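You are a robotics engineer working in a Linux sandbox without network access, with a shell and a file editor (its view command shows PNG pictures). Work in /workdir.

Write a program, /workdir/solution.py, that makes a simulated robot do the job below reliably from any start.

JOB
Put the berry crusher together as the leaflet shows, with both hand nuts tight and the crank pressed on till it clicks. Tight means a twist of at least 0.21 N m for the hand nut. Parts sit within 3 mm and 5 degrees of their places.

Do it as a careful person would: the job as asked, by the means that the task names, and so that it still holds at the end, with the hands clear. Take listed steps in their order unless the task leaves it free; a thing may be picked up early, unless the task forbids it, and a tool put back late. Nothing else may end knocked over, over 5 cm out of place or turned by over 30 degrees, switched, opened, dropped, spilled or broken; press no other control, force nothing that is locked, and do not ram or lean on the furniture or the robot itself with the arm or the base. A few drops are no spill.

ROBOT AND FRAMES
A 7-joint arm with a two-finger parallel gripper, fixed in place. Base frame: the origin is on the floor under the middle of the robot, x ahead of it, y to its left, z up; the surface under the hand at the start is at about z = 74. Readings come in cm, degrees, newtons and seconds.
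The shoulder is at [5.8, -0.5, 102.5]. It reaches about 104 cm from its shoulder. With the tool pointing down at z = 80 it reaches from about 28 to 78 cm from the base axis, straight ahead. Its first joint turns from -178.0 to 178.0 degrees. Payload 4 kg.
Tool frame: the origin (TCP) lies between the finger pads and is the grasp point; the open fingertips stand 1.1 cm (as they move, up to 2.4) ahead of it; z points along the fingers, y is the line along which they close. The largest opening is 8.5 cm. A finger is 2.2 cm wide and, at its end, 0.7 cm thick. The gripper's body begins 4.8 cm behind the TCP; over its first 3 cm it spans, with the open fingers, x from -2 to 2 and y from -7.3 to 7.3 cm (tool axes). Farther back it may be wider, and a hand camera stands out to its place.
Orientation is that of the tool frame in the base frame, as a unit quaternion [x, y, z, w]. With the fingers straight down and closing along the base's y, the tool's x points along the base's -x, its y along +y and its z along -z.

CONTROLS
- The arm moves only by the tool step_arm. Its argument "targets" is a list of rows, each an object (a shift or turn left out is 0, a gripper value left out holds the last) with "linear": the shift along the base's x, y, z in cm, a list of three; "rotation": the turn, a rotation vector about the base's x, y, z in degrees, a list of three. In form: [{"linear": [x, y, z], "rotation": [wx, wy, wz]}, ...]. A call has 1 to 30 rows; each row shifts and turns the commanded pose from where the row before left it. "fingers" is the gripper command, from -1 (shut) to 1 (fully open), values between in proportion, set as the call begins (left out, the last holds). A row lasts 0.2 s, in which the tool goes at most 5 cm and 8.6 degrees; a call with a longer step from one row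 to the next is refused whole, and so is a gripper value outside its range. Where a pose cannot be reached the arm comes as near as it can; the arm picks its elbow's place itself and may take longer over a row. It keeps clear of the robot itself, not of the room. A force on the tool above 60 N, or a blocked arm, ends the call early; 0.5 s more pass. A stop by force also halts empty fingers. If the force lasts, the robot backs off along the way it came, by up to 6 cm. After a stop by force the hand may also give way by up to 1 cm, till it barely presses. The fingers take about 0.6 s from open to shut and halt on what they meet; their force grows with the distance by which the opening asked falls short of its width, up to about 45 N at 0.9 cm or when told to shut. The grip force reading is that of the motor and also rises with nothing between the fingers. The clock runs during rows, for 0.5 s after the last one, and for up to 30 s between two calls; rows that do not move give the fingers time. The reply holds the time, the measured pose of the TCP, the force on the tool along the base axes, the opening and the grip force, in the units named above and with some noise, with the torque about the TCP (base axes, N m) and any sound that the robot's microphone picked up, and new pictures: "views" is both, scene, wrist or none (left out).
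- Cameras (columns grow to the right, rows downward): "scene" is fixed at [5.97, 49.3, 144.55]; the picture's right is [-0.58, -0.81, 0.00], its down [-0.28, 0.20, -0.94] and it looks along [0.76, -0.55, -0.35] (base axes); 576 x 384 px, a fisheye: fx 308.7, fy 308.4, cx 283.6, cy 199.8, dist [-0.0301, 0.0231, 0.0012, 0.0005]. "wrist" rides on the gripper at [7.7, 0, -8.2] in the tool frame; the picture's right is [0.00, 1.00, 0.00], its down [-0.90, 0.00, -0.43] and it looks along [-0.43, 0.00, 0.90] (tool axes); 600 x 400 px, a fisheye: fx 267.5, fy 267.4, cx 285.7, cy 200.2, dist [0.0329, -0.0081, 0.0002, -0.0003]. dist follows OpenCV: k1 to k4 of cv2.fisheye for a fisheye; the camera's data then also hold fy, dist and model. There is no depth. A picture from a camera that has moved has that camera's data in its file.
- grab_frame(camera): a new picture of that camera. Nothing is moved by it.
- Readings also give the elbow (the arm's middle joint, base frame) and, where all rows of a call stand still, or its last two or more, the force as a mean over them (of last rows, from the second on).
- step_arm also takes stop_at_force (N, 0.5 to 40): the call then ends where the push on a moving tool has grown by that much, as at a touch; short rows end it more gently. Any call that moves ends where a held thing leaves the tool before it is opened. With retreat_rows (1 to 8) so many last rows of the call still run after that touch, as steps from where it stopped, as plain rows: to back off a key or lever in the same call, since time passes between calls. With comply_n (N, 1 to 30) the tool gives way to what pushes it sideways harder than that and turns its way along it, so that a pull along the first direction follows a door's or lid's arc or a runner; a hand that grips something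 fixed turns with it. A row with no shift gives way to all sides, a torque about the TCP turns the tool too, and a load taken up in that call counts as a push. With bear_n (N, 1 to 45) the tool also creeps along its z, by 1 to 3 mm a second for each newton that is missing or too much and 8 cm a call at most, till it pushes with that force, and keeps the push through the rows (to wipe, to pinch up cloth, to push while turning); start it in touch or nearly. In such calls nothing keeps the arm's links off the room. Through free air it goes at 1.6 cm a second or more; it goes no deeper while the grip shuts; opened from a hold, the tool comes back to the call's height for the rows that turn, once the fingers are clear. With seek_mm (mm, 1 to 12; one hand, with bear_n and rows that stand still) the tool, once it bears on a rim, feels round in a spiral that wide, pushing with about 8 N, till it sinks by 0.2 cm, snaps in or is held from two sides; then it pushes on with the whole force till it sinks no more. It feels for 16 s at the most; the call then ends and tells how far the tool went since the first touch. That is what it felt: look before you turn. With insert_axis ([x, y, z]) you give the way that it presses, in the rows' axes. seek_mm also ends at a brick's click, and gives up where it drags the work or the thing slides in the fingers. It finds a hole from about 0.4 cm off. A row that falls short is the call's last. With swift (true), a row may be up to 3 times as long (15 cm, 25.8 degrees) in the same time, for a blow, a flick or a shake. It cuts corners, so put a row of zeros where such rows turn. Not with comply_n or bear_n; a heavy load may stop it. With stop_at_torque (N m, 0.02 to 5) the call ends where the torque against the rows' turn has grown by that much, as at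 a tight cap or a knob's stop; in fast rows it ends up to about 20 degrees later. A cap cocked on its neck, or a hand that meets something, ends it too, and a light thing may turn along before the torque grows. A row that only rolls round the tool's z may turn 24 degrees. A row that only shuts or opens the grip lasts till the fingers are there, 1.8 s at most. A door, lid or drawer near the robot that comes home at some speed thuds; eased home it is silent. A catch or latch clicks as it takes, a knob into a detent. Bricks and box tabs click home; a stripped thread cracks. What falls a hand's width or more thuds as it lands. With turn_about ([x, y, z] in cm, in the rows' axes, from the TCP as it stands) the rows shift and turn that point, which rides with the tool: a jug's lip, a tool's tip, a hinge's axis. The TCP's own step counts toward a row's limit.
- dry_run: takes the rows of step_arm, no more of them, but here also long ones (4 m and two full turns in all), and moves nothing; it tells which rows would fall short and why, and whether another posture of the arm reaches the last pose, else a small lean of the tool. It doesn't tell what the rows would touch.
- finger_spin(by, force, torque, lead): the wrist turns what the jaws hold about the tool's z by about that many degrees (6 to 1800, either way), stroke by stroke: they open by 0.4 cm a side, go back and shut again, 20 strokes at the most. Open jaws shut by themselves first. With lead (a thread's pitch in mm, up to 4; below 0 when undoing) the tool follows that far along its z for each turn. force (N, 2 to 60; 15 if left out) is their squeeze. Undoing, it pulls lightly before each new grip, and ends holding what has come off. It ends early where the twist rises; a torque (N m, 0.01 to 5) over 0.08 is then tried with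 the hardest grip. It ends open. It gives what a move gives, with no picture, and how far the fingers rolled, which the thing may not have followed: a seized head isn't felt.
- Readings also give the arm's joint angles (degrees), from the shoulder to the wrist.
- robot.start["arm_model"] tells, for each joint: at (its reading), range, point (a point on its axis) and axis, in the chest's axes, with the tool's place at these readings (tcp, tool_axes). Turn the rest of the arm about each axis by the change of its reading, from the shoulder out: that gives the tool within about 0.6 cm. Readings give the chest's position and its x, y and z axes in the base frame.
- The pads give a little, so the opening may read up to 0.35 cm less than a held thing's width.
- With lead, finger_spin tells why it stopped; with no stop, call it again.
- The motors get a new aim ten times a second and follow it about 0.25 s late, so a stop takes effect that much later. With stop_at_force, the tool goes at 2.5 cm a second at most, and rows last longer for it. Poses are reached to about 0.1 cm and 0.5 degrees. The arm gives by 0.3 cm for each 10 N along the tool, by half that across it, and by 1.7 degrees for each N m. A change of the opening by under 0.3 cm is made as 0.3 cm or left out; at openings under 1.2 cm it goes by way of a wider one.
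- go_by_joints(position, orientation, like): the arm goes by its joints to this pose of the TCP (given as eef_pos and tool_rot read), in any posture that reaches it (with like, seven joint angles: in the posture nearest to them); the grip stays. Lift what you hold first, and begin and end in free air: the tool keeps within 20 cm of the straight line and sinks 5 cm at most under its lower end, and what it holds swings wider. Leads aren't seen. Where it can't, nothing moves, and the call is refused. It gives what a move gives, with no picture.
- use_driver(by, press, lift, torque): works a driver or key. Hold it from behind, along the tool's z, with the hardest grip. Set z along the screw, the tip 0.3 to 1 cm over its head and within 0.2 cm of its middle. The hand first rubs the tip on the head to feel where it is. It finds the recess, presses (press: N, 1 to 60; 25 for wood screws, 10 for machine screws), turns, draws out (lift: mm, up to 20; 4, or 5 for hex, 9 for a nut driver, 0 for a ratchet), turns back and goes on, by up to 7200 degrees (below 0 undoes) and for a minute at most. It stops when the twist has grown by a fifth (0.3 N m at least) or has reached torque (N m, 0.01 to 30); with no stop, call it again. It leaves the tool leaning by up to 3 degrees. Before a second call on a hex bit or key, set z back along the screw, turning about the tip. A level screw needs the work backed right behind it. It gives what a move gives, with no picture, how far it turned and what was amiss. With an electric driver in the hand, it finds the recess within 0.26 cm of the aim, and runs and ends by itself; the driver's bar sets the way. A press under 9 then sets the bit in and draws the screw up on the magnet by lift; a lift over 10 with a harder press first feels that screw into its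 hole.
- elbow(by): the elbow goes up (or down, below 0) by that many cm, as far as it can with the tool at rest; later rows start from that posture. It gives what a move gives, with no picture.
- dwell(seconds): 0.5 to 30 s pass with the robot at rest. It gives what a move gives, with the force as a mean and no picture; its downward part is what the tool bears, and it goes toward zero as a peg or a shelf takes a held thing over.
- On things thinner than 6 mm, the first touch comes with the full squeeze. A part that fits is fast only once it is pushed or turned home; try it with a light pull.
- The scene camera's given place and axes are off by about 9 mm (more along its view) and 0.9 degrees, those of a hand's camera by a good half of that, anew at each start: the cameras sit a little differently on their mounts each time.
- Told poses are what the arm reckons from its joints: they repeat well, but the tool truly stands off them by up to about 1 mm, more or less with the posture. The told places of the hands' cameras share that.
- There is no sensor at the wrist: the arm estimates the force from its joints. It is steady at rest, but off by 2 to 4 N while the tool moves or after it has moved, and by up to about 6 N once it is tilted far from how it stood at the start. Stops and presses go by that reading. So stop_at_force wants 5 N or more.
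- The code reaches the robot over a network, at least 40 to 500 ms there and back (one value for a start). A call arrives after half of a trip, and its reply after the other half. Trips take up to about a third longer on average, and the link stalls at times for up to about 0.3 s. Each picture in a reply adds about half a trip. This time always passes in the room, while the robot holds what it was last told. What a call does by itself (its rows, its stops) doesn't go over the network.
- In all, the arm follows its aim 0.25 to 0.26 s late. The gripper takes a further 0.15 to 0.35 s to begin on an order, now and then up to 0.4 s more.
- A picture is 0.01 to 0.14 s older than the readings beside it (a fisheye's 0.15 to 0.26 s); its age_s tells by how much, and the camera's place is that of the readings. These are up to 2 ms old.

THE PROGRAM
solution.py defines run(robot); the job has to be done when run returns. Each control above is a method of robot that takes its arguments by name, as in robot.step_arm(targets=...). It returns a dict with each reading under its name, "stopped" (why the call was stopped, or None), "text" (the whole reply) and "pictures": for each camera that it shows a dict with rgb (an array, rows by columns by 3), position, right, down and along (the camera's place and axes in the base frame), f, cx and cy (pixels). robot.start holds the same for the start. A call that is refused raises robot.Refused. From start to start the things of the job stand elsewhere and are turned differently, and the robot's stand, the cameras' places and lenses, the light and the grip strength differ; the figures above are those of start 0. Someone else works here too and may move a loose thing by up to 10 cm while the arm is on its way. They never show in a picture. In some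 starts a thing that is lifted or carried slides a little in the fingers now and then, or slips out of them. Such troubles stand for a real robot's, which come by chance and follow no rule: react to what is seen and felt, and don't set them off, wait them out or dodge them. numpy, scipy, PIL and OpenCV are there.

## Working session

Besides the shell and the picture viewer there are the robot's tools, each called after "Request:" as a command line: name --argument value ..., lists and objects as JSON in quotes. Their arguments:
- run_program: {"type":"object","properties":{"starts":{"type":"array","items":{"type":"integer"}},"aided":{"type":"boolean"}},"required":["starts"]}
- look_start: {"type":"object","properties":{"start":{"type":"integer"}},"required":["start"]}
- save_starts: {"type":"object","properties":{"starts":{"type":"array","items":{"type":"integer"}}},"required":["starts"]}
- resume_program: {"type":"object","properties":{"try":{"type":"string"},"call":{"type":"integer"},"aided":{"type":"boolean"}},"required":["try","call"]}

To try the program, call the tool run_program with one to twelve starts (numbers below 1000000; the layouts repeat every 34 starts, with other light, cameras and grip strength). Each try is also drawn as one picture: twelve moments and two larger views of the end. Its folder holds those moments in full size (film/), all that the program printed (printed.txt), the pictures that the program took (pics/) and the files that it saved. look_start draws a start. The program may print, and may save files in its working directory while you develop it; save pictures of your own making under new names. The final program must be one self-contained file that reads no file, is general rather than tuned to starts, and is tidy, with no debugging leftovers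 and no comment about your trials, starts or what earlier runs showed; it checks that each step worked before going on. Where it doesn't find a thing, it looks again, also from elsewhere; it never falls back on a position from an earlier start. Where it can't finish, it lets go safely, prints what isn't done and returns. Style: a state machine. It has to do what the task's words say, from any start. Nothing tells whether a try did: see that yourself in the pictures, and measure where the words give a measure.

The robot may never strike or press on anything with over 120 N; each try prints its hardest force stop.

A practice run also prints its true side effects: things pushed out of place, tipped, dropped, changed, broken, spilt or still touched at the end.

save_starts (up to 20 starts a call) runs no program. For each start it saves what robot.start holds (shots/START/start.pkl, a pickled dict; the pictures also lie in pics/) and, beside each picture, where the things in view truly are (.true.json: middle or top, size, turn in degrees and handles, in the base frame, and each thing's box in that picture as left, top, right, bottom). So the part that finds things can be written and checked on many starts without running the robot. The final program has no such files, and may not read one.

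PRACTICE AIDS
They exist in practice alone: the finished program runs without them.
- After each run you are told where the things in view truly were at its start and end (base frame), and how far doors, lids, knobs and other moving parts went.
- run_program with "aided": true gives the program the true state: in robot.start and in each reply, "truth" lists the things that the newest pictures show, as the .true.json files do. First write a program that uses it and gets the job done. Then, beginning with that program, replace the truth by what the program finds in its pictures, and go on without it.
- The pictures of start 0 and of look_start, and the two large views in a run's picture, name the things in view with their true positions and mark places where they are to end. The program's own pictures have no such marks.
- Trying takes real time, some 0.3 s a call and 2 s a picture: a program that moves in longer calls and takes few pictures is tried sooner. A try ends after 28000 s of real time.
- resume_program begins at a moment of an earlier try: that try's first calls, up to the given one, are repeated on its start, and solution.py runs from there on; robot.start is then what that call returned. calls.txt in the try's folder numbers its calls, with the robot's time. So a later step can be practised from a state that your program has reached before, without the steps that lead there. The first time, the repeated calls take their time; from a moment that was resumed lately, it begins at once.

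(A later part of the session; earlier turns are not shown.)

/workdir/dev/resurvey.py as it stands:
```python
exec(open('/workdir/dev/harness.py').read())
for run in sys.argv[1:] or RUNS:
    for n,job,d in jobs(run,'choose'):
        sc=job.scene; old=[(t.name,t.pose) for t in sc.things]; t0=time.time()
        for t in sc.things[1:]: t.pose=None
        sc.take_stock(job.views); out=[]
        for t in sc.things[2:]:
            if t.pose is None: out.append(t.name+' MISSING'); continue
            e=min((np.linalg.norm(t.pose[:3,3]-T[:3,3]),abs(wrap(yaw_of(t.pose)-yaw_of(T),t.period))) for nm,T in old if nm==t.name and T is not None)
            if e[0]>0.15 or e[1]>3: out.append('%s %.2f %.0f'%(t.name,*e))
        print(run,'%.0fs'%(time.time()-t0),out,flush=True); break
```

```bash
cd /workdir && cat src/d_arm.py && cat build.sh && cat dev/t_drop.py
```

```text
# ----------------------------------------------------------------------- arm

DOWN = np.diag([1.0, -1.0, -1.0])


def pointing_down(position, heading, pitch=0.0):
    """A tool pose with the camera toward heading; pitch swings the fingers away from the camera's side."""
    return pose(position, rot(Z * heading) @ rot(Y * pitch) @ DOWN)


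class Kinematics:
    """The arm's joints, to tell beforehand which poses it reaches with its elbow up."""
    STRETCH, FOLD, BEND = 71.8, 28.5, (16, 110)

    def __init__(self, start):
        model = start['arm_model']
        chest = pose(start['chest position'], np.array(start['chest axes'], float).T)
        self.zero, self.limits = np.array(model['at']), np.array(model['range'])
        self.points, self.axes = apply(chest, model['point']), unit(np.array(model['axis']) @ chest[:3, :3].T)
        self.tool = chest @ pose(model['tcp'], Rotation.from_matrix(np.array(model['tool_axes']).T).as_matrix())
        self.shoulder = np.array([*self.points[0, :2], self.points[1, 2]])
        self.hand_length = (self.tool[:3, 3] - self.points[5]) @ self.tool[:3, 2]
        self.upper_arm, self.forearm = (abs((self.points[k + 1] - self.points[k - 1]) @ self.axes[k]) for k in (2, 4))

    def forward(self, joints):
        turns = rot(self.axes * (joints - self.zero)[:, None])
        T, points, axes = np.eye(4), [], []
        for point, axis, turn in zip(self.points, self.axes, turns):
            points.append(apply(T, point))
            axes.append(T[:3, :3] @ axis)
            T = T @ pose(point - turn @ point, turn)
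        T = T @ self.tool
        axes = np.array(axes)
        return T, np.hstack([np.radians(np.cross(axes, T[:3, 3] - np.array(points))), axes]).T

    def azimuth(self, position):
        return bearing_of(position - self.shoulder)

    def radius(self, position):
        return np.linalg.norm((position - self.shoulder)[:2])

    def wrist(self, T):
        return T[:3, 3] - self.hand_length * T[:3, 2]

    def is_easy(self, T):
        """Whether the arm is neither stretched nor folded at a pose, and its wrist neither straight nor at its end."""
        wrist = self.wrist(T) - self.shoulder
        stretch = np.linalg.norm(wrist)
        if not self.FOLD < stretch < self.STRETCH:
            return False
        line = wrist / stretch
        below = unit(line * line[2] - Z)
        corner = math.acos((self.forearm ** 2 + stretch ** 2 - self.upper_arm ** 2) / (2 * self.forearm * stretch))
        along, under = line @ T[:3, 2], below @ T[:3, 2]
        bend = math.acos(np.clip(along * math.cos(corner) + under * math.sin(corner), -1, 1))
        return math.degrees(math.atan2(under, along) - corner) > self.BEND[0] and math.degrees(bend) < self.BEND[1]

    def joints(self, T):
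        """The joint angles for a pose, or None where one would come near its end."""
        azimuth = self.azimuth(T[:3, 3])
        q = np.array([azimuth, 45, 0, 75, 0, 60, self.polar(T)[3]], float)
        free = [0, 1, 3, 4, 5, 6]
        for _ in range(25):
            now, slopes = self.forward(q)
            error = between(now, T)
            if np.abs(error).max() < 0.05:
                room = np.minimum(q - self.limits[:, 0], self.limits[:, 1] - q)
                return q if (room > [10, 10, 10, 5, 100, 5, 14]).all() and q[5] > 12 else None
            step = np.linalg.lstsq(slopes[:, free], error, rcond=None)[0]
            q[free] += step * min(1.0, 25 / np.abs(step).max())
        return None

    def eased(self, T):
        """The pose, with the fingers swung outward or inward as far as it takes to make it an easy one."""
        axis = rot(Z * self.azimuth(T[:3, 3])) @ -Y
        leaned = (pose(T[:3, 3], rot(axis * s * lean) @ T[:3, :3]) for lean in np.arange(0, 50, 0.5) for s in SIGNS)
        return next(filter(self.is_easy, leaned), T)

    def polar(self, T):
        """A pose as radius, azimuth, height, roll against the outward direction, and swing from straight down."""
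        p, azimuth = T[:3, 3], self.azimuth(T[:3, 3])
        swing = np.cross(-Z, T[:3, 2])
        swing = unit(swing) * math.degrees(math.acos(min(1.0, -T[2, 2])))
        heading = yaw_of(rot(-swing) @ T[:3, :3])
        return np.r_[self.radius(p), azimuth, p[2], wrap(heading - azimuth), (rot(-Z * azimuth) @ swing)[:2]]

    def _pose(self, polar):
        radius, azimuth, z, roll, *swing = polar
        outward = rot(Z * azimuth)
        position = np.r_[(self.shoulder + radius * outward[:, 0])[:2], z]
        return pose(position, outward @ rot([*swing, 0]) @ rot(Z * roll) @ DOWN)

    def route(self, start, roll, goal, height, inner=60.0):
        """Poses that go up to a height, round the shoulder at no more than the inner radius, and down.
        roll is the last joint's angle at the start."""
        a, b = self.polar(start), self.polar(goal)
        a[3] = roll + wrap(a[3] - roll)
        top_a, top_b = a.copy(), b.copy()
        top_a[2], top_b[2] = max(a[2], height), max(b[2], height)
        in_a, in_b = top_a.copy(), top_b.copy()
        if abs(a[1] - b[1]) > 12 or abs(a[3] - b[3]) > 45:
            in_a[0], in_b[0] = min(a[0], inner), min(b[0], inner)
        corners, poses = [a, top_a, in_a, in_b, top_b, b], []
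        for p, q in zip(corners, corners[1:]):
            change = np.abs(q - p)
            count = math.ceil(max(math.hypot(change[0], change[2], math.radians(change[1]) * max(p[0], q[0])) / 3.5,
                                  (change[1] + change[3]) / 7.5, change[4:].max() / 4) - 1e-3)
            poses += [self.eased(self._pose(p + (q - p) * (k + 1) / count)) for k in range(count)]
        return poses[:-1] + [goal]


class Blocked(Exception):
    """A move through free air met something or fell short."""


class Dropped(Exception):
    """The part has left the fingers."""


class Arm:
    """Moves and readings. The tool's pose is kept in line with the camera's told place."""

    def __init__(self, robot):
        self.robot, self.kinematics = robot, Kinematics(robot.start)
        self.correction, self.heard, self.view, self.held_width = np.zeros(6), '', None, None
        self._note(robot.start, with_picture=False)
        self.rig = Rig(robot.start['pictures']['wrist'], self.tool)
        self.commanded = self.reading

    def _note(self, reply, with_picture=True):
        self.reply, self.width = reply, reply['width']
        self.reading = pose(reply['eef_pos'], Rotation.from_quat(reply['tool_rot']).as_matrix())
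        self.force = np.array(reply.get('mean force', reply['wrist_force']), float)
        self.heard += str(reply.get('heard', ''))
        if with_picture and 'wrist' in reply['pictures']:
            self.view = View(self.rig, reply['pictures']['wrist'], self.width)
            self.correction = between(self.reading, self.view.tool)
        return reply

    @property
    def tool(self):
        return nudged(self.reading, self.correction)

    @property
    def aim(self):
        return nudged(self.commanded, self.correction)

    def call(self, control, **arguments):
        """A control that moves the arm in its own way."""
        reply = self._note(getattr(self.robot, control)(**arguments))
        self.commanded = self.reading
        return reply

    def follow(self, poses, pace=4.5, opening=None, look=False, **options):
        """Go through the poses, by at most pace cm a row. Gives the reason if the robot stopped."""
        rows, last = [], self.aim
        for T in poses:
            change = between(last, T)
            count = max(1, math.ceil(max(np.linalg.norm(change[:3]) / pace, np.linalg.norm(change[3:]) / 8.4) - 1e-6))
            rows += [{'linear': (change[:3] / count).tolist(), 'rotation': (change[3:] / count).tolist()}] * count
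            last = T
        rows += [{}] * (2 * look if rows else 1)
        if opening is not None:
            options['fingers'] = float(np.clip(2 * opening / FULL_OPENING - 1, -1, 1))
        goal = nudged(last, -self.correction)
        for k in range(0, len(rows), 30):
            views = 'wrist' if look and k + 30 >= len(rows) else 'none'
            reply = self._note(self.robot.step_arm(targets=rows[k:k + 30], views=views, **options))
            why = reply['stopped'] or ('out of reach' if 'out of reach' in reply['text'] else None)
            if why:
                goal = self.reading
                break
        self.commanded = goal
        if self.held_width and self.width < 0.5 * self.held_width:
            self.held_width = None
            raise Dropped
        return why

    def move(self, *poses, **options):
        """A move through free air. Gives the picture, if one is asked for."""
        why = self.follow(poses, **options)
        miss = between(self.commanded, self.reading)
        self.commanded = nudged(self.commanded, miss * (0.3 if np.linalg.norm(miss[:3]) < 0.25 else 1))
        distance, angle = apart(self.tool, poses[-1])
        if why:
            self.look()
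        if distance > 1.0 or angle > 4:
            raise Blocked(why or 'the arm fell short')
        return self.view

    def go_by_joints(self, T):
        """Go to a pose in the usual posture, from whatever posture the arm is in."""
        self.call('go_by_joints', position=T[:3, 3].tolist(), like=self.kinematics.joints(T).tolist(),
                  orientation=Rotation.from_matrix(T[:3, :3]).as_quat().tolist())

    @property
    def is_cramped(self):
        """Whether the wrist has flipped or a joint has come to its end."""
        joints, limits = np.array(self.reply['joint angles']), self.kinematics.limits
        return joints[5] < 5 or min((joints - limits[:, 0]).min(), (limits[:, 1] - joints).min()) < 2

    def travel(self, T, height, **options):
        """Go to a pose by way of a height."""
        if abs(self.reply['joint angles'][2]) > 25:
            self.call('elbow', by=15)
        return self.move(*self.kinematics.route(self.aim, self.reply['joint angles'][6], T, height), **options)

    def feel_in(self, way):
        """Bear on a rim and feel round for the hole."""
        self.call('step_arm', targets=[{}] * 3, bear_n=12, seek_mm=5, insert_axis=way.tolist())

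    def look(self, opening=None):
        self.follow([], opening=opening, look=True)
        return self.view

    def open(self, opening):
        self.held_width = None
        self.follow([], opening=opening)


#!/bin/bash
# build.sh [extra dev file ...]: solution.py from src/ (+ dev tails)
cd /workdir; cat src/*.py "$@" > solution.py; python3 -m py_compile solution.py


# ===== development: provoke drops to practise the recovery (not part of the final program)
DROP={'board':2,'idle roller':1,'drive roller':1,'hopper':1}; KEEP=('bearing','board','idle roller','drive roller','hopper'); _dropped=set(); TILT=8
STEPS=tuple(s for s in STEPS if s.name in KEEP)
def _drop(job):
    t=job.thing; rng=np.random.default_rng(int(abs(job.scene.frame.pose[0,3])*1000)+len(_dropped))
    if not job.plan.final or (id(t) in _dropped) or sum(id(x) in _dropped for x in job.scene.named(t.name))>=DROP.get(t.name,0): return None
    _dropped.add(id(t)); arm=job.arm; T=backed(arm.tool,-Z,rng.uniform(3,12))
    T=job.kinematics.eased(pose(T[:3,3],rot(np.r_[rng.uniform(-TILT,TILT,2),0])@T[:3,:3]))
    arm.move(T); arm.open(min(8.5,arm.width+1.5)); say('  PROVOKED',T[:3,3],round(lean_of(T))); raise Dropped
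HOOKS['carry']=_drop
```

```bash
cd /workdir && cat dev/harness.py | head -30; free -m; timeout 550 python3 dev/resurvey.py 030_start136 030_start139 030_start143 030_start144 030_start148 030_start150 030_start152 030_start154 028_start102 028_start103 028_start105 028_start106 2>&1 | tail -20
```

```text
import sys; _argv=sys.argv; sys.argv=sys.argv[:1]
exec(open('/workdir/dev/show.py').read()); sys.argv=_argv
_src=open('/workdir/dev/t_log.py').read()
def d6(A,B):
    D=inv(A)@B; return '%s %s'%(D[:3,3].round(2),rotvec(D).round(1))
LOG=[]
exec(_src[_src.index('def restore'):_src.index('def run(robot)')])
class Stub:
    class Refused(Exception): pass
_cache={}
def jobs(run,*states):
    """yields (n, job, d) at each entry of those states"""
    if run not in _cache:
        d=pickle.load(open(f'/workdir/runs/{run}/log.pkl','rb')); r=Stub(); r.start=d['start']; _cache[run]=d,Assembly(r)
    d,job=_cache[run]
    for i,(n,st,snap) in enumerate(d['snaps']):
        if st in states:
            restore(job,snap,d); job.next=[s for _,s,_ in d['snaps'][i+1:i+6] if not s.startswith('tool_')]; job.pic=snap['pic']
            job.pics=lambda k: View(job.rig,d['log'][snap['pic']+k]['pic'],d['log'][snap['pic']+k]['width'])
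            job.snap_after=d['snaps'][i+1][2] if i+1<len(d['snaps']) else None
            yield n,job,d
RUNS=[os.path.basename(p[:-8]) for p in sorted(glob.glob('/workdir/runs/*/log.pkl')) if p>='/workdir/runs/014' and '015' not in p] if (os:=__import__('os')) else []
               total        used        free      shared  buff/cache   available
Mem:            3987         419        3464          13         373        3567
Swap:              0           0           0
030_start136 13s []
030_start139 9s []
030_start143 10s []
030_start144 10s []
030_start148 7s []
030_start150 11s []
030_start152 12s []
030_start154 11s []
Traceback (most recent call last):
  File "/workdir/dev/resurvey.py", line 3, in <module>
    for n,job,d in jobs(run,'choose'):
                   ~~~~^^^^^^^^^^^^^^
  File "<string>", line 14, in jobs
FileNotFoundError: [Errno 2] No such file or directory: '/workdir/runs/028_start102/log.pkl'
```

Request:
run_program --starts '[155,156,157,158,159,160,161,162]' --aided false

```text
start 155: the program ran to its end; ended at 1376 s after 357 calls; force stops 0; side effects: none; picture: runs/035_start155/film.png
truly, at the start (base frame, cm): brass bearing middle [47.2, 6.5, 75.7], turned -91.0 degrees; brass bearing middle [64.9, 14.7, 75.7], turned -21.0 degrees; brass bearing middle [48.9, 0.6, 75.7], turned 13.0 degrees; brass bearing middle [71.6, 11.6, 75.7], turned 33.0 degrees; splash board middle [65.7, 41.0, 77.6], turned -20.0 degrees; splash board middle [64.2, 36.9, 77.6], turned -20.0 degrees; long drive roller middle [73.7, -27.3, 77.2], turned -24.0 degrees; black idle roller middle [67.2, -23.3, 77.2], turned -24.0 degrees; keeper bar middle [52.9, -18.6, 74.9], turned -26.0 degrees; keeper bar middle [51.0, -7.4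, 74.9], turned 19.0 degrees; red hopper middle [52.2, 20.5, 77.6], turned -89.0 degrees; hand nut middle [59.5, -48.1, 75.3], turned -97.0 degrees; hand nut middle [77.4, 7.2, 75.3], turned 132.0 degrees; red crank middle [49.3, -47.9, 79.6], turned -105.0 degrees; roller cradle middle [70.7, -24.9, 75.8], turned -114.0 degrees
truly, at the end (base frame, cm): brass bearing middle [61.7, -8.3, 83.5], turned 90.0 degrees; brass bearing middle [66.4, -8.3, 83.5], turned 90.0 degrees; splash board middle [58.5, -3.1, 82.4], turned -90.0 degrees; splash board middle [69.5, -3.1, 82.4], turned -90.0 degrees; long drive roller middle [61.7, -3.9, 83.5], turned 0.0 degrees; black idle roller middle [66.4, -3.0, 83.5], turned 180.0 degrees; keeper bar middle [64.1, 2.2, 85.2], turned 90.0 degrees; keeper bar middle [64.1, -8.3, 85.2], turned 90.0 degrees; red hopper middle [64.1, -2.9, 88.8], turned -90.0 degrees; hand nut middle [64.1, -8.3, 87.5], turned 33.0 degrees; hand nut middle [64.0, 2.4, 87.5], turned 105.0 degrees; red crank middle [61.7, -14.7, 80.8], turned 180.0 degrees; roller cradle middle [70.6, -24.8, 75.8], turned -114.0 degrees; leaflet middle [93.3, -5.4, 87.3], turned -95.0 degrees
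The berry crusher is put together.
left 0 cpu 138 dropped#66(bearing) look_for#67(bearing) slid#84(bearing 0.11 3) dropped#95(bearing) look_for#96(bearing) slid#111(bearing 1.81 32) set_aside#111(bearing) look_for#119(bearing) look_for#140(bearing) slid#159(bearing 0.18 0) slid#193(board 0.35 0) slid#230(keeper 0.12 0) slid#241(keeper 0.10 0) slid#281(nut 0.53 45) set_aside#281(nut) look_for#289(nut) slid#308(nut 0.29 3) slid#337(hopper 0.24 0)

start 156: the program ran to its end; ended at 849 s after 198 calls; force stops 0; side effects: none; picture: runs/035_start156/film.png
truly, at the start (base frame, cm): brass bearing middle [61.6, 32.1, 75.7], turned 55.0 degrees; brass bearing middle [62.5, 16.7, 75.7], turned -25.0 degrees; brass bearing middle [52.5, -11.8, 75.7], turned -54.0 degrees; brass bearing middle [62.8, -16.9, 75.7], turned -85.0 degrees; splash board middle [60.3, 45.8, 77.6], turned 17.0 degrees; splash board middle [61.6, 41.6, 77.6], turned 17.0 degrees; long drive roller middle [55.4, -26.4, 77.2], turned -9.0 degrees; black idle roller middle [48.1, -24.3, 77.2], turned -9.0 degrees; keeper bar middle [68.7, -12.7, 74.9], turned -7.0 degrees; keeper bar middle [72.8, 25.0, 74.9], turned -66.0 degrees; red hopper middle [51.1, 27.7, 77.6], turned 1.0 degrees; hand nut middle [53.4, -46.0, 75.3], turned 101.0 degrees; hand nut middle [46.7, 11.3, 75.3], turned -93.0 degrees; red crank middle [45.0, -41.5, 79.6], turned -86.0 degrees
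truly, at the end (base frame, cm): brass bearing middle [56.7, 7.3, 83.5], turned 90.0 degrees; brass bearing middle [61.4, -3.3, 83.5], turned -90.0 degrees; brass bearing middle [56.7, -3.3, 83.5], turned 90.0 degrees; brass bearing middle [61.4, 7.3, 83.5], turned -90.0 degrees; splash board middle [64.5, 2.1, 82.4], turned 90.0 degrees; long drive roller middle [56.7, 1.1, 83.5], turned 0.0 degrees; black idle roller middle [61.4, 2.1, 83.5], turned 180.0 degrees; keeper bar middle [59.1, 7.3, 85.2], turned 90.0 degrees; keeper bar middle [59.1, -3.3, 85.2], turned -90.0 degrees; red hopper middle [59.1, 2.0, 88.8], turned -90.0 degrees; hand nut middle [58.9, 7.3, 87.5], turned 141.0 degrees; hand nut middle [59.1, -3.4, 87.5], turned -40.0 degrees; red crank middle [56.7, -9.7, 80.8], turned 7.0 degrees; roller cradle middle [51.8, -24.8, 75.8], turned -98.0 degrees; leaflet middle [84.5, -3.6, 87.3], turned -86.0 degrees; crank rest middle [44.9, -39.9, 77.9], turned -85.0 degrees
The berry crusher is put together.
left 0 cpu 37 slid#69(board 0.02 0) slid#83(board 0.08 0) slid#97(idle roller 0.06 0) slid#120(keeper 0.09 0) slid#178(hopper 0.15 0)

start 157: the program ran to its end; ended at 946 s after 232 calls; force stops 0; side effects: none; picture: runs/035_start157/film.png
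truly, at the start (base frame, cm): brass bearing middle [43.7, -21.7, 75.7], turned -59.0 degrees; brass bearing middle [51.6, 4.4, 75.7], turned -21.0 degrees; brass bearing middle [42.7, -11.5, 75.7], turned -38.0 degrees; brass bearing middle [44.5, 7.2, 75.7], turned -121.0 degrees; splash board middle [51.4, 25.8, 77.6], turned -26.0 degrees; splash board middle [49.4, 21.8, 77.6], turned -26.0 degrees; long drive roller middle [64.3, -31.3, 77.2], turned 31.0 degrees; black idle roller middle [57.3, -34.4, 77.2], turned 31.0 degrees; keeper bar middle [48.0, -31.1, 74.9], turned 1.0 degrees; keeper bar middle [69.9, 5.7, 74.9], turned -171.0 degrees; red hopper middle [70.4, 24.0, 77.6], turned 51.0 degrees; hand nut middle [56.7, -53.6, 75.3], turned -5.0 degrees; hand nut middle [43.2, 41.4, 75.3], turned -159.0 degrees; red crank middle [43.1, -47.0, 79.6], turned -110.0 degrees; crank rest middle [43.6, -45.5, 77.9], turned -110.0 degrees; roller cradle middle [60.6, -32.4, 75.8], turned -59.0 degrees
truly, at the end (base frame, cm): brass bearing middle [56.6, -13.3, 83.5], turned 90.0 degrees; brass bearing middle [56.7, -2.7, 83.5], turned -90.0 degrees; brass bearing middle [61.4, -13.4, 83.5], turned -90.0 degrees; brass bearing middle [61.4, -2.7, 83.5], turned -90.0 degrees; splash board middle [64.5, -8.0, 82.4], turned -90.0 degrees; long drive roller middle [56.6, -8.9, 83.5], turned 0.0 degrees; black idle roller middle [61.4, -8.0, 83.5], turned 0.0 degrees; keeper bar middle [59.1, -2.7, 85.2], turned 90.0 degrees; keeper bar middle [59.0, -13.4, 85.2], turned -90.0 degrees; red hopper middle [59.1, -8.1, 88.8], turned 90.0 degrees; hand nut middle [59.1, -13.3, 87.5], turned -21.0 degrees; hand nut middle [58.9, -2.6, 87.5], turned 139.0 degrees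; red crank middle [56.5, -19.7, 80.8], turned 1.0 degrees; roller cradle middle [60.5, -32.4, 75.8], turned -59.0 degrees; leaflet middle [86.3, -10.9, 87.3], turned -85.0 degrees; crank rest middle [43.6, -45.5, 77.9], turned -110.0 degrees
The berry crusher is put together.
left 0 cpu 54 dropped#46(bearing) look_for#47(bearing) slid#73(bearing 0.22 0) slid#96(board 0.02 0) slid#121(idle roller 0.07 0) slid#132(drive roller 0.10 0) slid#154(keeper 0.06 0) slid#183(nut 0.03 0) slid#194(nut 0.27 1) slid#223(crank 0.26 0)

start 158: the program ran to its end; ended at 947 s after 196 calls; force stops 0; side effects: none; picture: runs/035_start158/film.png
truly, at the start (base frame, cm): brass bearing middle [39.2, -12.0, 75.7], turned 100.0 degrees; brass bearing middle [35.7, 4.1, 75.7], turned 121.0 degrees; brass bearing middle [51.6, 15.0, 75.7], turned 172.0 degrees; brass bearing middle [42.6, 13.6, 75.7], turned 43.0 degrees; splash board middle [43.4, 47.6, 77.6], turned 9.0 degrees; splash board middle [44.1, 43.2, 77.6], turned 9.0 degrees; long drive roller middle [60.0, -20.3, 77.2], turned 40.0 degrees; black idle roller middle [53.5, -24.4, 77.2], turned 40.0 degrees; keeper bar middle [38.6, -21.7, 74.9], turned -148.0 degrees; keeper bar middle [71.2, 33.1, 74.9], turned 46.0 degrees; red hopper middle [45.8, 28.7, 77.6], turned -5.0 degrees; hand nut middle [37.7, -1.2, 75.3], turned 65.0 degrees; hand nut middle [68.4, 9.9, 75.3], turned -35.0 degrees; red crank middle [50.0, -42.9, 79.6], turned -119.0 degrees
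truly, at the end (base frame, cm): brass bearing middle [56.4, 7.3, 83.5], turned 90.0 degrees; brass bearing middle [56.4, -3.3, 83.5], turned -90.0 degrees; brass bearing middle [51.7, 7.3, 83.5], turned 90.0 degrees; brass bearing middle [51.7, -3.3, 83.5], turned -90.0 degrees; long drive roller middle [51.7, 1.1, 83.5], turned 0.0 degrees; black idle roller middle [56.4, 2.0, 83.5], turned 180.0 degrees; keeper bar middle [54.1, 7.3, 85.2], turned -90.0 degrees; keeper bar middle [54.0, -3.3, 85.2], turned 90.0 degrees; red hopper middle [54.1, 2.1, 88.8], turned -90.0 degrees; hand nut middle [54.1, -3.3, 87.5], turned -3.0 degrees; hand nut middle [54.1, 7.2, 87.5], turned -40.0 degrees; red crank middle [51.6, -9.7, 80.8], turned 180.0 degrees; roller cradle middle [56.4, -21.9, 75.8], turned -50.0 degrees; leaflet middle [85.7, -5.7, 87.3], turned -92.0 degrees; crank rest middle [50.7, -41.4, 77.9], turned -119.0 degrees
The berry crusher is put together.
left 0 cpu 40 slid#106(drive roller 0.14 0) slid#117(keeper 0.08 0) slid#187(crank 0.24 1)

start 159: the program ran to its end; ended at 943 s after 222 calls; force stops 0; side effects: none; picture: runs/035_start159/film.png
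truly, at the start (base frame, cm): brass bearing middle [51.9, 13.7, 75.7], turned 77.0 degrees; brass bearing middle [78.6, 34.8, 75.7], turned 101.0 degrees; brass bearing middle [69.0, -5.3, 75.7], turned -63.0 degrees; brass bearing middle [55.5, -14.9, 75.7], turned 149.0 degrees; splash board middle [54.8, 52.8, 77.6], turned 15.0 degrees; splash board middle [55.9, 48.6, 77.6], turned 15.0 degrees; long drive roller middle [81.4, -19.7, 77.2], turned 21.0 degrees; black idle roller middle [73.9, -21.4, 77.2], turned 21.0 degrees; keeper bar middle [52.8, -5.8, 74.9], turned -39.0 degrees; keeper bar middle [53.7, 5.2, 74.9], turned 130.0 degrees; red hopper middle [66.6, 29.8, 77.6], turned -13.0 degrees; hand nut middle [62.1, -45.1, 75.3], turned 127.0 degrees; hand nut middle [53.4, 19.9, 75.3], turned -152.0 degrees; red crank middle [56.9, -31.6, 79.6], turned -107.0 degrees
truly, at the end (base frame, cm): brass bearing middle [71.3, 1.7, 83.5], turned -90.0 degrees; brass bearing middle [66.7, 1.7, 83.5], turned 90.0 degrees; splash board middle [63.5, 7.1, 82.4], turned 90.0 degrees; splash board middle [74.5, 7.1, 82.4], turned 90.0 degrees; long drive roller middle [66.7, 6.1, 83.5], turned -180.0 degrees; black idle roller middle [71.4, 7.1, 83.5], turned 180.0 degrees; keeper bar middle [69.1, 1.6, 85.2], turned -90.0 degrees; red hopper middle [69.1, 6.9, 88.8], turned -90.0 degrees; hand nut middle [68.9, 1.7, 87.5], turned 142.0 degrees; red crank middle [66.7, -4.7, 80.8], turned 176.0 degrees; roller cradle middle [77.4, -20.1, 75.8], turned -69.0 degrees; crank rest middle [57.4, -30.1, 77.9], turned -107.0 degrees; leaflet middle [102.2, 5.2, 87.3], turned -89.0 degrees
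The berry crusher is put together.
left 0 cpu 51 withdraw#19(bearing) look_for#21(bearing) slid#202(hopper 0.09 0)

start 160: the program ran to its end; ended at 907 s after 220 calls; force stops 0; side effects: none; picture: runs/035_start160/film.png
truly, at the start (base frame, cm): brass bearing middle [35.7, 16.7, 75.7], turned 88.0 degrees; brass bearing middle [49.1, -6.0, 75.7], turned 65.0 degrees; brass bearing middle [33.9, 4.9, 75.7], turned 56.0 degrees; brass bearing middle [39.5, 9.4, 75.7], turned 110.0 degrees; splash board middle [41.0, 52.6, 77.6], turned 28.0 degrees; splash board middle [43.1, 48.7, 77.6], turned 28.0 degrees; long drive roller middle [59.1, -25.8, 77.2], turned -11.0 degrees; black idle roller middle [51.8, -23.4, 77.2], turned -11.0 degrees; keeper bar middle [43.1, -27.7, 74.9], turned 1.0 degrees; keeper bar middle [68.9, 20.6, 74.9], turned 115.0 degrees; red hopper middle [41.5, 28.6, 77.6], turned 6.0 degrees; hand nut middle [68.1, -2.9, 75.3], turned 178.0 degrees; hand nut middle [41.7, 15.7, 75.3], turned -42.0 degrees; red crank middle [43.1, -38.9, 79.6], turned -80.0 degrees; crank rest middle [42.8, -37.3, 77.9], turned -80.0 degrees; roller cradle middle [55.7, -24.2, 75.8], turned -101.0 degrees
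truly, at the end (base frame, cm): brass bearing middle [56.4, 12.3, 83.5], turned 90.0 degrees; brass bearing middle [56.4, 1.7, 83.5], turned 90.0 degrees; brass bearing middle [51.6, 12.3, 83.5], turned -90.0 degrees; brass bearing middle [51.6, 1.7, 83.5], turned 90.0 degrees; long drive roller middle [51.6, 6.1, 83.5], turned 0.0 degrees; black idle roller middle [56.4, 7.0, 83.5], turned -180.0 degrees; keeper bar middle [54.0, 1.7, 85.2], turned 90.0 degrees; keeper bar middle [54.1, 12.3, 85.2], turned 90.0 degrees; red hopper middle [54.1, 7.0, 88.8], turned -90.0 degrees; hand nut middle [53.9, 12.3, 87.5], turned 157.0 degrees; hand nut middle [53.9, 1.7, 87.5], turned 176.0 degrees; red crank middle [51.6, -4.7, 80.8], turned 22.0 degrees; roller cradle middle [55.5, -24.1, 75.8], turned -101.0 degrees; leaflet middle [87.7, 10.9, 87.3], turned -92.0 degrees
The berry crusher is put together.
left 0 cpu 56 withdraw#32(bearing) look_for#34(bearing) slid#92(board 0.07 0) slid#104(board 0.12 0) slid#141(keeper 0.07 0) slid#152(keeper 0.03 0) slid#199(hopper 0.13 0)

start 161: the program ran to its end; ended at 1497 s after 459 calls; force stops 0; side effects: cr nut0 on the floor; picture: runs/035_start161/film.png
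truly, at the start (base frame, cm): brass bearing middle [78.2, 16.8, 75.7], turned 146.0 degrees; brass bearing middle [75.3, 24.7, 75.7], turned 99.0 degrees; brass bearing middle [73.0, -35.4, 75.7], turned 75.0 degrees; brass bearing middle [66.2, -22.8, 75.7], turned 135.0 degrees; splash board middle [49.2, 31.4, 77.6], turned -31.0 degrees; splash board middle [46.9, 27.6, 77.6], turned -31.0 degrees; long drive roller middle [59.0, -34.9, 77.2], turned 1.0 degrees; black idle roller middle [51.3, -34.1, 77.2], turned 1.0 degrees; keeper bar middle [42.4, -41.6, 74.9], turned -76.0 degrees; keeper bar middle [68.2, 11.7, 74.9], turned -96.0 degrees; red hopper middle [49.0, 10.9, 77.6], turned 6.0 degrees; hand nut middle [44.3, -19.5, 75.3], turned -36.0 degrees; hand nut middle [59.9, 44.7, 75.3], turned -63.0 degrees; red crank middle [44.2, -53.5, 79.6], turned -111.0 degrees; board stand middle [48.1, 29.5, 75.2], turned -121.0 degrees
truly, at the end (base frame, cm): brass bearing middle [56.7, -2.7, 83.5], turned 90.0 degrees; brass bearing middle [61.4, -2.7, 83.5], turned 90.0 degrees; splash board middle [64.5, -8.1, 82.4], turned -90.0 degrees; splash board middle [53.5, -8.0, 82.4], turned 90.0 degrees; long drive roller middle [56.7, -9.0, 83.5], turned 0.0 degrees; black idle roller middle [61.4, -8.0, 83.5], turned 0.0 degrees; keeper bar middle [59.1, -13.4, 85.2], turned -90.0 degrees; keeper bar middle [59.1, -2.7, 85.2], turned -90.0 degrees; red hopper middle [49.0, 10.8, 77.6], turned 6.0 degrees; hand nut middle [59.9, 44.7, 75.3], turned -63.0 degrees; red crank middle [44.2, -53.5, 79.6], turned -111.0 degrees; board stand middle [48.1, 29.5, 75.2], turned -121.0 degrees
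Stopped: finding the nut did not work in 20 tries. Not fitted: nut, nut, hopper, crank
left 4 cpu 257 dropped#23(bearing) look_for#24(bearing) dropped#50(bearing) look_for#51(bearing) slid#104(bearing 0.24 0) dropped#116(bearing) look_for#117(bearing) look_for#119(bearing) look_for#122(bearing) look_for#127(bearing) slid#146(bearing 0.28 0) dropped#168(board) look_for#169(board) slid#183(board 0.69 0) dropped#197(board) look_for#198(board) withdraw#210(board) look_for#212(board) look_for#244(board) slid#269(board 0.02 0) slid#282(board 0.12 0) slid#296(idle roller 0.28 0) slid#329(keeper 0.20 0) dropped#340(nut) look_for#341(nut) look_for#347(nut) look_for#349(nut) look_for#354(nut) look_for#366(nut) look_for#370(nut) look_for#374(nut) look_for#376(nut) look_for#390(nut) look_for#395(nut) look_for#397(nut) look_for#400(nut) look_for#410(nut) look_for#413(nut) look_for#415(nut) look_for#419(nut) look_for#433(nut) look_for#437(nut) look_for#441(nut) look_for#443(nut) look_for#457(nut)

start 162: the program ran to its end; ended at 1326 s after 319 calls; force stops 0; side effects: none; picture: runs/035_start162/film.png
truly, at the start (base frame, cm): brass bearing middle [78.0, -7.5, 75.7], turned 18.0 degrees; brass bearing middle [48.8, -17.8, 75.7], turned 2.0 degrees; brass bearing middle [48.4, -3.2, 75.7], turned 137.0 degrees; splash board middle [49.8, 35.7, 77.6], turned 8.0 degrees; splash board middle [50.3, 31.4, 77.6], turned 8.0 degrees; long drive roller middle [76.4, -29.2, 77.2], turned -15.0 degrees; black idle roller middle [69.3, -26.2, 77.2], turned -15.0 degrees; keeper bar middle [54.0, -22.8, 74.9], turned -79.0 degrees; keeper bar middle [54.4, 7.0, 74.9], turned -87.0 degrees; red hopper middle [54.3, 18.7, 77.6], turned 98.0 degrees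; hand nut middle [48.1, -49.8, 75.3], turned 154.0 degrees; hand nut middle [80.6, 10.1, 75.3], turned -23.0 degrees; red crank middle [60.9, -43.6, 79.6], turned -109.0 degrees; board stand middle [50.0, 33.5, 75.2], turned -82.0 degrees
truly, at the end (base frame, cm): brass bearing middle [61.7, -13.3, 83.5], turned -90.0 degrees; brass bearing middle [66.4, -13.3, 83.5], turned 90.0 degrees; long drive roller middle [61.7, -9.0, 83.5], turned 180.0 degrees; black idle roller middle [66.4, -8.1, 83.5], turned 0.0 degrees; keeper bar middle [64.1, -13.3, 85.2], turned -90.0 degrees; red hopper middle [64.1, -7.9, 88.8], turned 90.0 degrees; hand nut middle [64.0, -13.4, 87.5], turned -58.0 degrees; red crank middle [61.6, -19.8, 80.8], turned 170.0 degrees; roller cradle middle [72.9, -27.1, 75.8], turned -105.0 degrees; crank rest middle [61.4, -42.1, 77.9], turned -109.0 degrees; leaflet middle [97.1, -5.8, 87.3], turned -97.0 degrees
The berry crusher is put together.
left 0 cpu 138 dropped#34(bearing) look_for#35(bearing) dropped#48(bearing) look_for#49(bearing) dropped#96(bearing) look_for#97(bearing) look_for#99(bearing) look_for#109(bearing) dropped#148(bearing) look_for#149(bearing) slid#192(board 0.07 0) slid#240(keeper 0.20 0) slid#298(hopper 0.13 0)
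```

```bash
cd /workdir && cat dev/lg; dev/lg 035_start161 330 362
```

```text
#!/bin/bash
# lg RUN FROM TO: log between calls, condensed
python3 - "$@" <<'P'
import sys,re,glob
run=sys.argv[1]; a=int(sys.argv[2]) if len(sys.argv)>2 else 0; b=int(sys.argv[3]) if len(sys.argv)>3 else 10**6
n=0
for l in open(glob.glob(f'/workdir/runs/{run}/log.txt')[0]):
    l=l.rstrip(); m=re.search(r'#(\d+)',l)
    if m: n=int(m.group(1))
    if not a<=n<=b: continue
    if re.match(r'> (carry|release|verify|grasp|inspect|align|insert|tool_hovering|tool_at_mouth) ',l): continue
    if re.search(r"'fingers': (-?0\.\d+|1.0)\} .*\|\s*$",l) or re.search(r"stop_at_force': 10\} .*\|\s*$",l): continue
    l=l.replace("'views': 'none', ",'').replace("'views': 'wrist', ",'').replace('step_arm ','').replace("'",'').replace('stop_at_force','saf').replace('the force on the tool chan','force')
    print(re.sub(r' +',' ',l)[:330])
P
 #331 {saf: 16} 10 z 88.07 F [-0.2, -0.4, 2.0] Tz -0.04 w 1.81 g 44.5 |
 left 0.06 off [ 0.01 0.08 -0.06] [ 0.1 0. -0.1]
 seated 0.99 [-0.1 -0.02 0.01] [-0. -0. 0.1] proud 0.90 at 0.6
> tick_off #333 t=1007 keeper
> choose #333 t=1007 nut
 at [ 44.27 -19.28 75.33] final True lean 0/0 cpu 1.2
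 q 0.91 [ 44.23 -19.33 75.33] 36.3
 #338 {fingers: -1.0} 1 z 77.62 F [1.1, -0.9, -0.32] Tz -0.11 w 2.6 g 45.1 |
 gripped [-0.04 -0.01 -0.01] [-0. 0. 0.] w 2.6 [0.84 0.6 0.73]
 #340 {views: wrist} 16 z 96.01 F [0.0, -2.5, -0.3] Tz -0.11 w 0.0 g 36.4 | stopped in row 10: the held thing left the to heard: thud
> dropped #340 t=1022 nut
 #341 {fingers: 0.0} 1 z 96.01 F [1.18, -1.45, 0.0] Tz -0.09 w 4.24 g 0.1 | heard: thud
> look_for #341 t=1024 nut
 found (array([54.72, 1.66, 75.28]), array([0.97, 0. , 0.24]), -85) last [ 53.72 -10.63 93.7 ] cpu 0.8
> examine #343 t=1031 nut
 found None last [ 53.72 -10.63 93.7 ] cpu 16.4
> look_for #347 t=1049 nut
 found None last [ 53.72 -10.63 93.7 ] cpu 1.2
> look_for #349 t=1074 nut
 found None last [ 53.72 -10.63 93.7 ] cpu 0.4
> look_for #354 t=1090 nut
 found (array([53.53, 11.47, 75.28]), array([ 0.97, -0. , 0.24]), -74) last [ 53.72 -10.63 93.7 ] cpu 6.0
```

View /workdir/runs/035_start161/film.png

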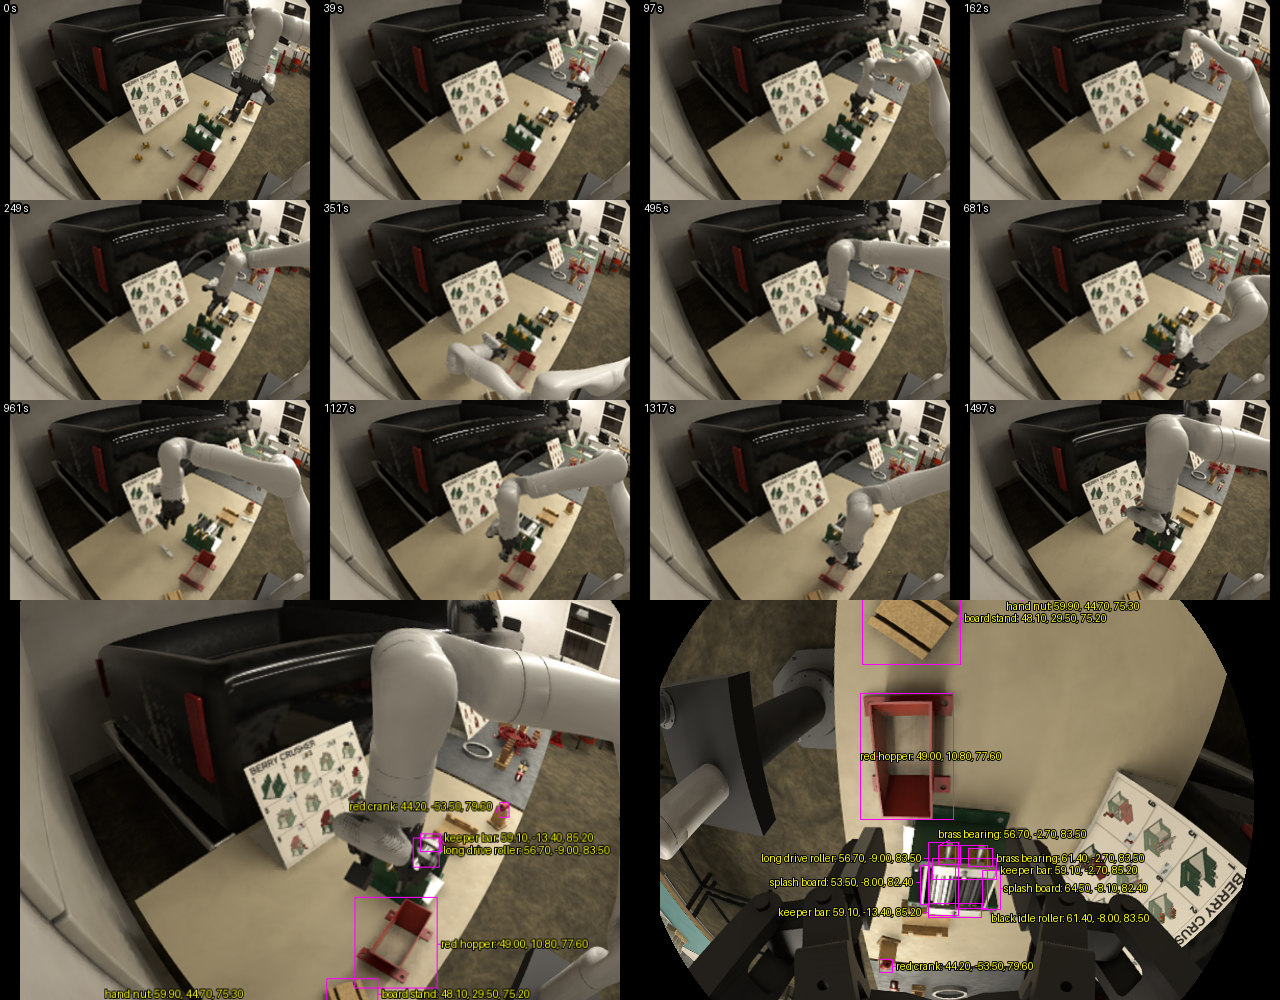

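```bash
cd /workdir && for r in 155 157 161 162; do echo == $r; grep -B6 "^> dropped" runs/035_start$r/log.txt | grep -E "gripped|left the|^> dropped|  at " | sed "s/step_arm//; s/'//g" | cut -c1-220; done
```

```text
== 155
  gripped [-0.01 -0.    0.  ] [ 0.  0. -0.] w 2.0 [0.84 0.77 0.8 ]
    #66  {views: wrist} 24 z 96.03 F [-0.9, -0.5, -0.8] Tz 0.11 w 0.0 g 23.6 | stopped in row 20: the held thing left the to heard: thud
> dropped #66 t=184 bearing
  gripped [-0.01 -0.02 -0.01] [-0.  0.  0.] w 2.0 [0.82 0.83 0.8 ]
    #95  {views: wrist} 13 z 93.98 F [0.0, -2.2, 0.9] Tz 0.06 w 0.0 g 22.3 | stopped in row 5: the held thing left the too 
> dropped #95 t=270 bearing
== 157
  gripped [0.02 0.   0.03] [ 0.   0.  -0.1] w 2.01 [0.86 0.83 0.82]
    #46  {views: wrist} 29 z 92.44 F [-0.5, 0.1, 0.0] Tz 0.0 w 0.0 g 26.0 | stopped in row 4: the held thing left the too 
> dropped #46 t=129 bearing
== 161
  gripped [-0.1  -0.01 -0.01] [0. 0. 0.] w 1.99 [0.83 0.75 0.8 ]
    #23  {views: wrist} 22 z 82.29 F [0.4, 0.0, -2.4] Tz -0.09 w 0.0 g 31.9 | stopped in row 1: the held thing left the too 
> dropped #23 t=74 bearing
  gripped [-0.07 -0.02 -0.02] [ 0.  0. -0.] w 1.99 [0.84 0.86 0.79]
    #50  {views: wrist} 19 z 96.14 F [0.9, 0.1, -2.1] Tz -0.07 w 0.0 g 33.0 | stopped in row 6: the held thing left the too heard: thud
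> dropped #50 t=172 bearing
  gripped [ 0.01 -0.01 -0.05] [ 0.   0.  -0.1] w 1.99 [0.81 0.76 0.8 ]
    #116  {views: wrist} 16 z 96.00 F [0.5, -0.7, -1.8] Tz -0.08 w 0.0 g 33.2 | stopped in row 10: the held thing left the to 
> dropped #116 t=376 bearing
  gripped [-0.02 -0.   -0.01] [-0.  -0.  -0.1] w 0.48 [1.   0.48 0.73]
    #168  {views: wrist} 20 z 95.45 F [0.4, -0.9, -2.8] Tz -0.12 w 0.0 g 33.3 | stopped in row 4: the held thing left the too 
> dropped #168 t=534 board
    #196  {views: none} 4 z 80.35 F [-0.4, -0.8, -2.3] Tz -0.05 w 4.37 g 0.2 | stopped in row 4: the held thing left the too 
> dropped #197 t=620 board
  gripped [-0.04 -0.01 -0.01] [-0.  0.  0.] w 2.6 [0.84 0.6  0.73]
    #340  {views: wrist} 16 z 96.01 F [0.0, -2.5, -0.3] Tz -0.11 w 0.0 g 36.4 | stopped in row 10: the held thing left the to heard: thud
> dropped #340 t=1022 nut
== 162
  gripped [-0.09 -0.    0.07] [-0.   0.   0.1] w 1.99 [0.8  0.75 0.81]
    #34  {views: wrist} 22 z 95.66 F [-0.2, -0.1, 0.8] Tz 0.11 w 0.0 g 27.5 | stopped in row 6: the held thing left the too heard: thud
> dropped #34 t=112 bearing
  gripped [-0.07 -0.   -0.03] [-0.  0.  0.] w 1.99 [0.89 0.94 0.81]
    #48  {views: wrist} 22 z 95.95 F [-0.8, 0.7, 1.2] Tz 0.06 w 0.0 g 30.6 | stopped in row 11: the held thing left the to heard: thud
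> dropped #48 t=180 bearing
  gripped [-0.02  0.    0.05] [0. 0. 0.] w 1.99 [0.88 0.87 0.87]
    #96  {views: none} 30 z 95.94 F [-0.7, 0.9, 0.7] Tz 0.12 w 0.0 g 27.4 | stopped in row 21: the held thing left the to heard: thud
> dropped #96 t=344 bearing
    #148  {views: none} 4 z 81.68 F [-0.3, 0.6, 1.0] Tz 0.03 w 0.0 g 28.6 | stopped in row 4: the held thing left the too 
> dropped #148 t=532 bearing
```

```bash
cd /workdir && for d in runs/*/; do if [ -f $d/printed.txt ]; then n=$(grep -o "dropped#" $d/printed.txt | wc -l); l=$(grep -o "^left [0-9]*" $d/printed.txt); c=$(wc -l < $d/calls.txt); echo "$(basename $d) drops $n $l calls $c"; fi; done | awk '$3>0 || 1' | tail -75 | column -c 200
```

```text
bash: column: command not found
bash: runs/019_start42//calls.txt: No such file or directory
bash: runs/019_start50//calls.txt: No such file or directory
bash: runs/019_start61//calls.txt: No such file or directory
bash: runs/019_start67//calls.txt: No such file or directory
bash: runs/028_start102//calls.txt: No such file or directory
bash: runs/028_start105//calls.txt: No such file or directory
bash: runs/028_start109//calls.txt: No such file or directory
bash: runs/028_start114//calls.txt: No such file or directory
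```

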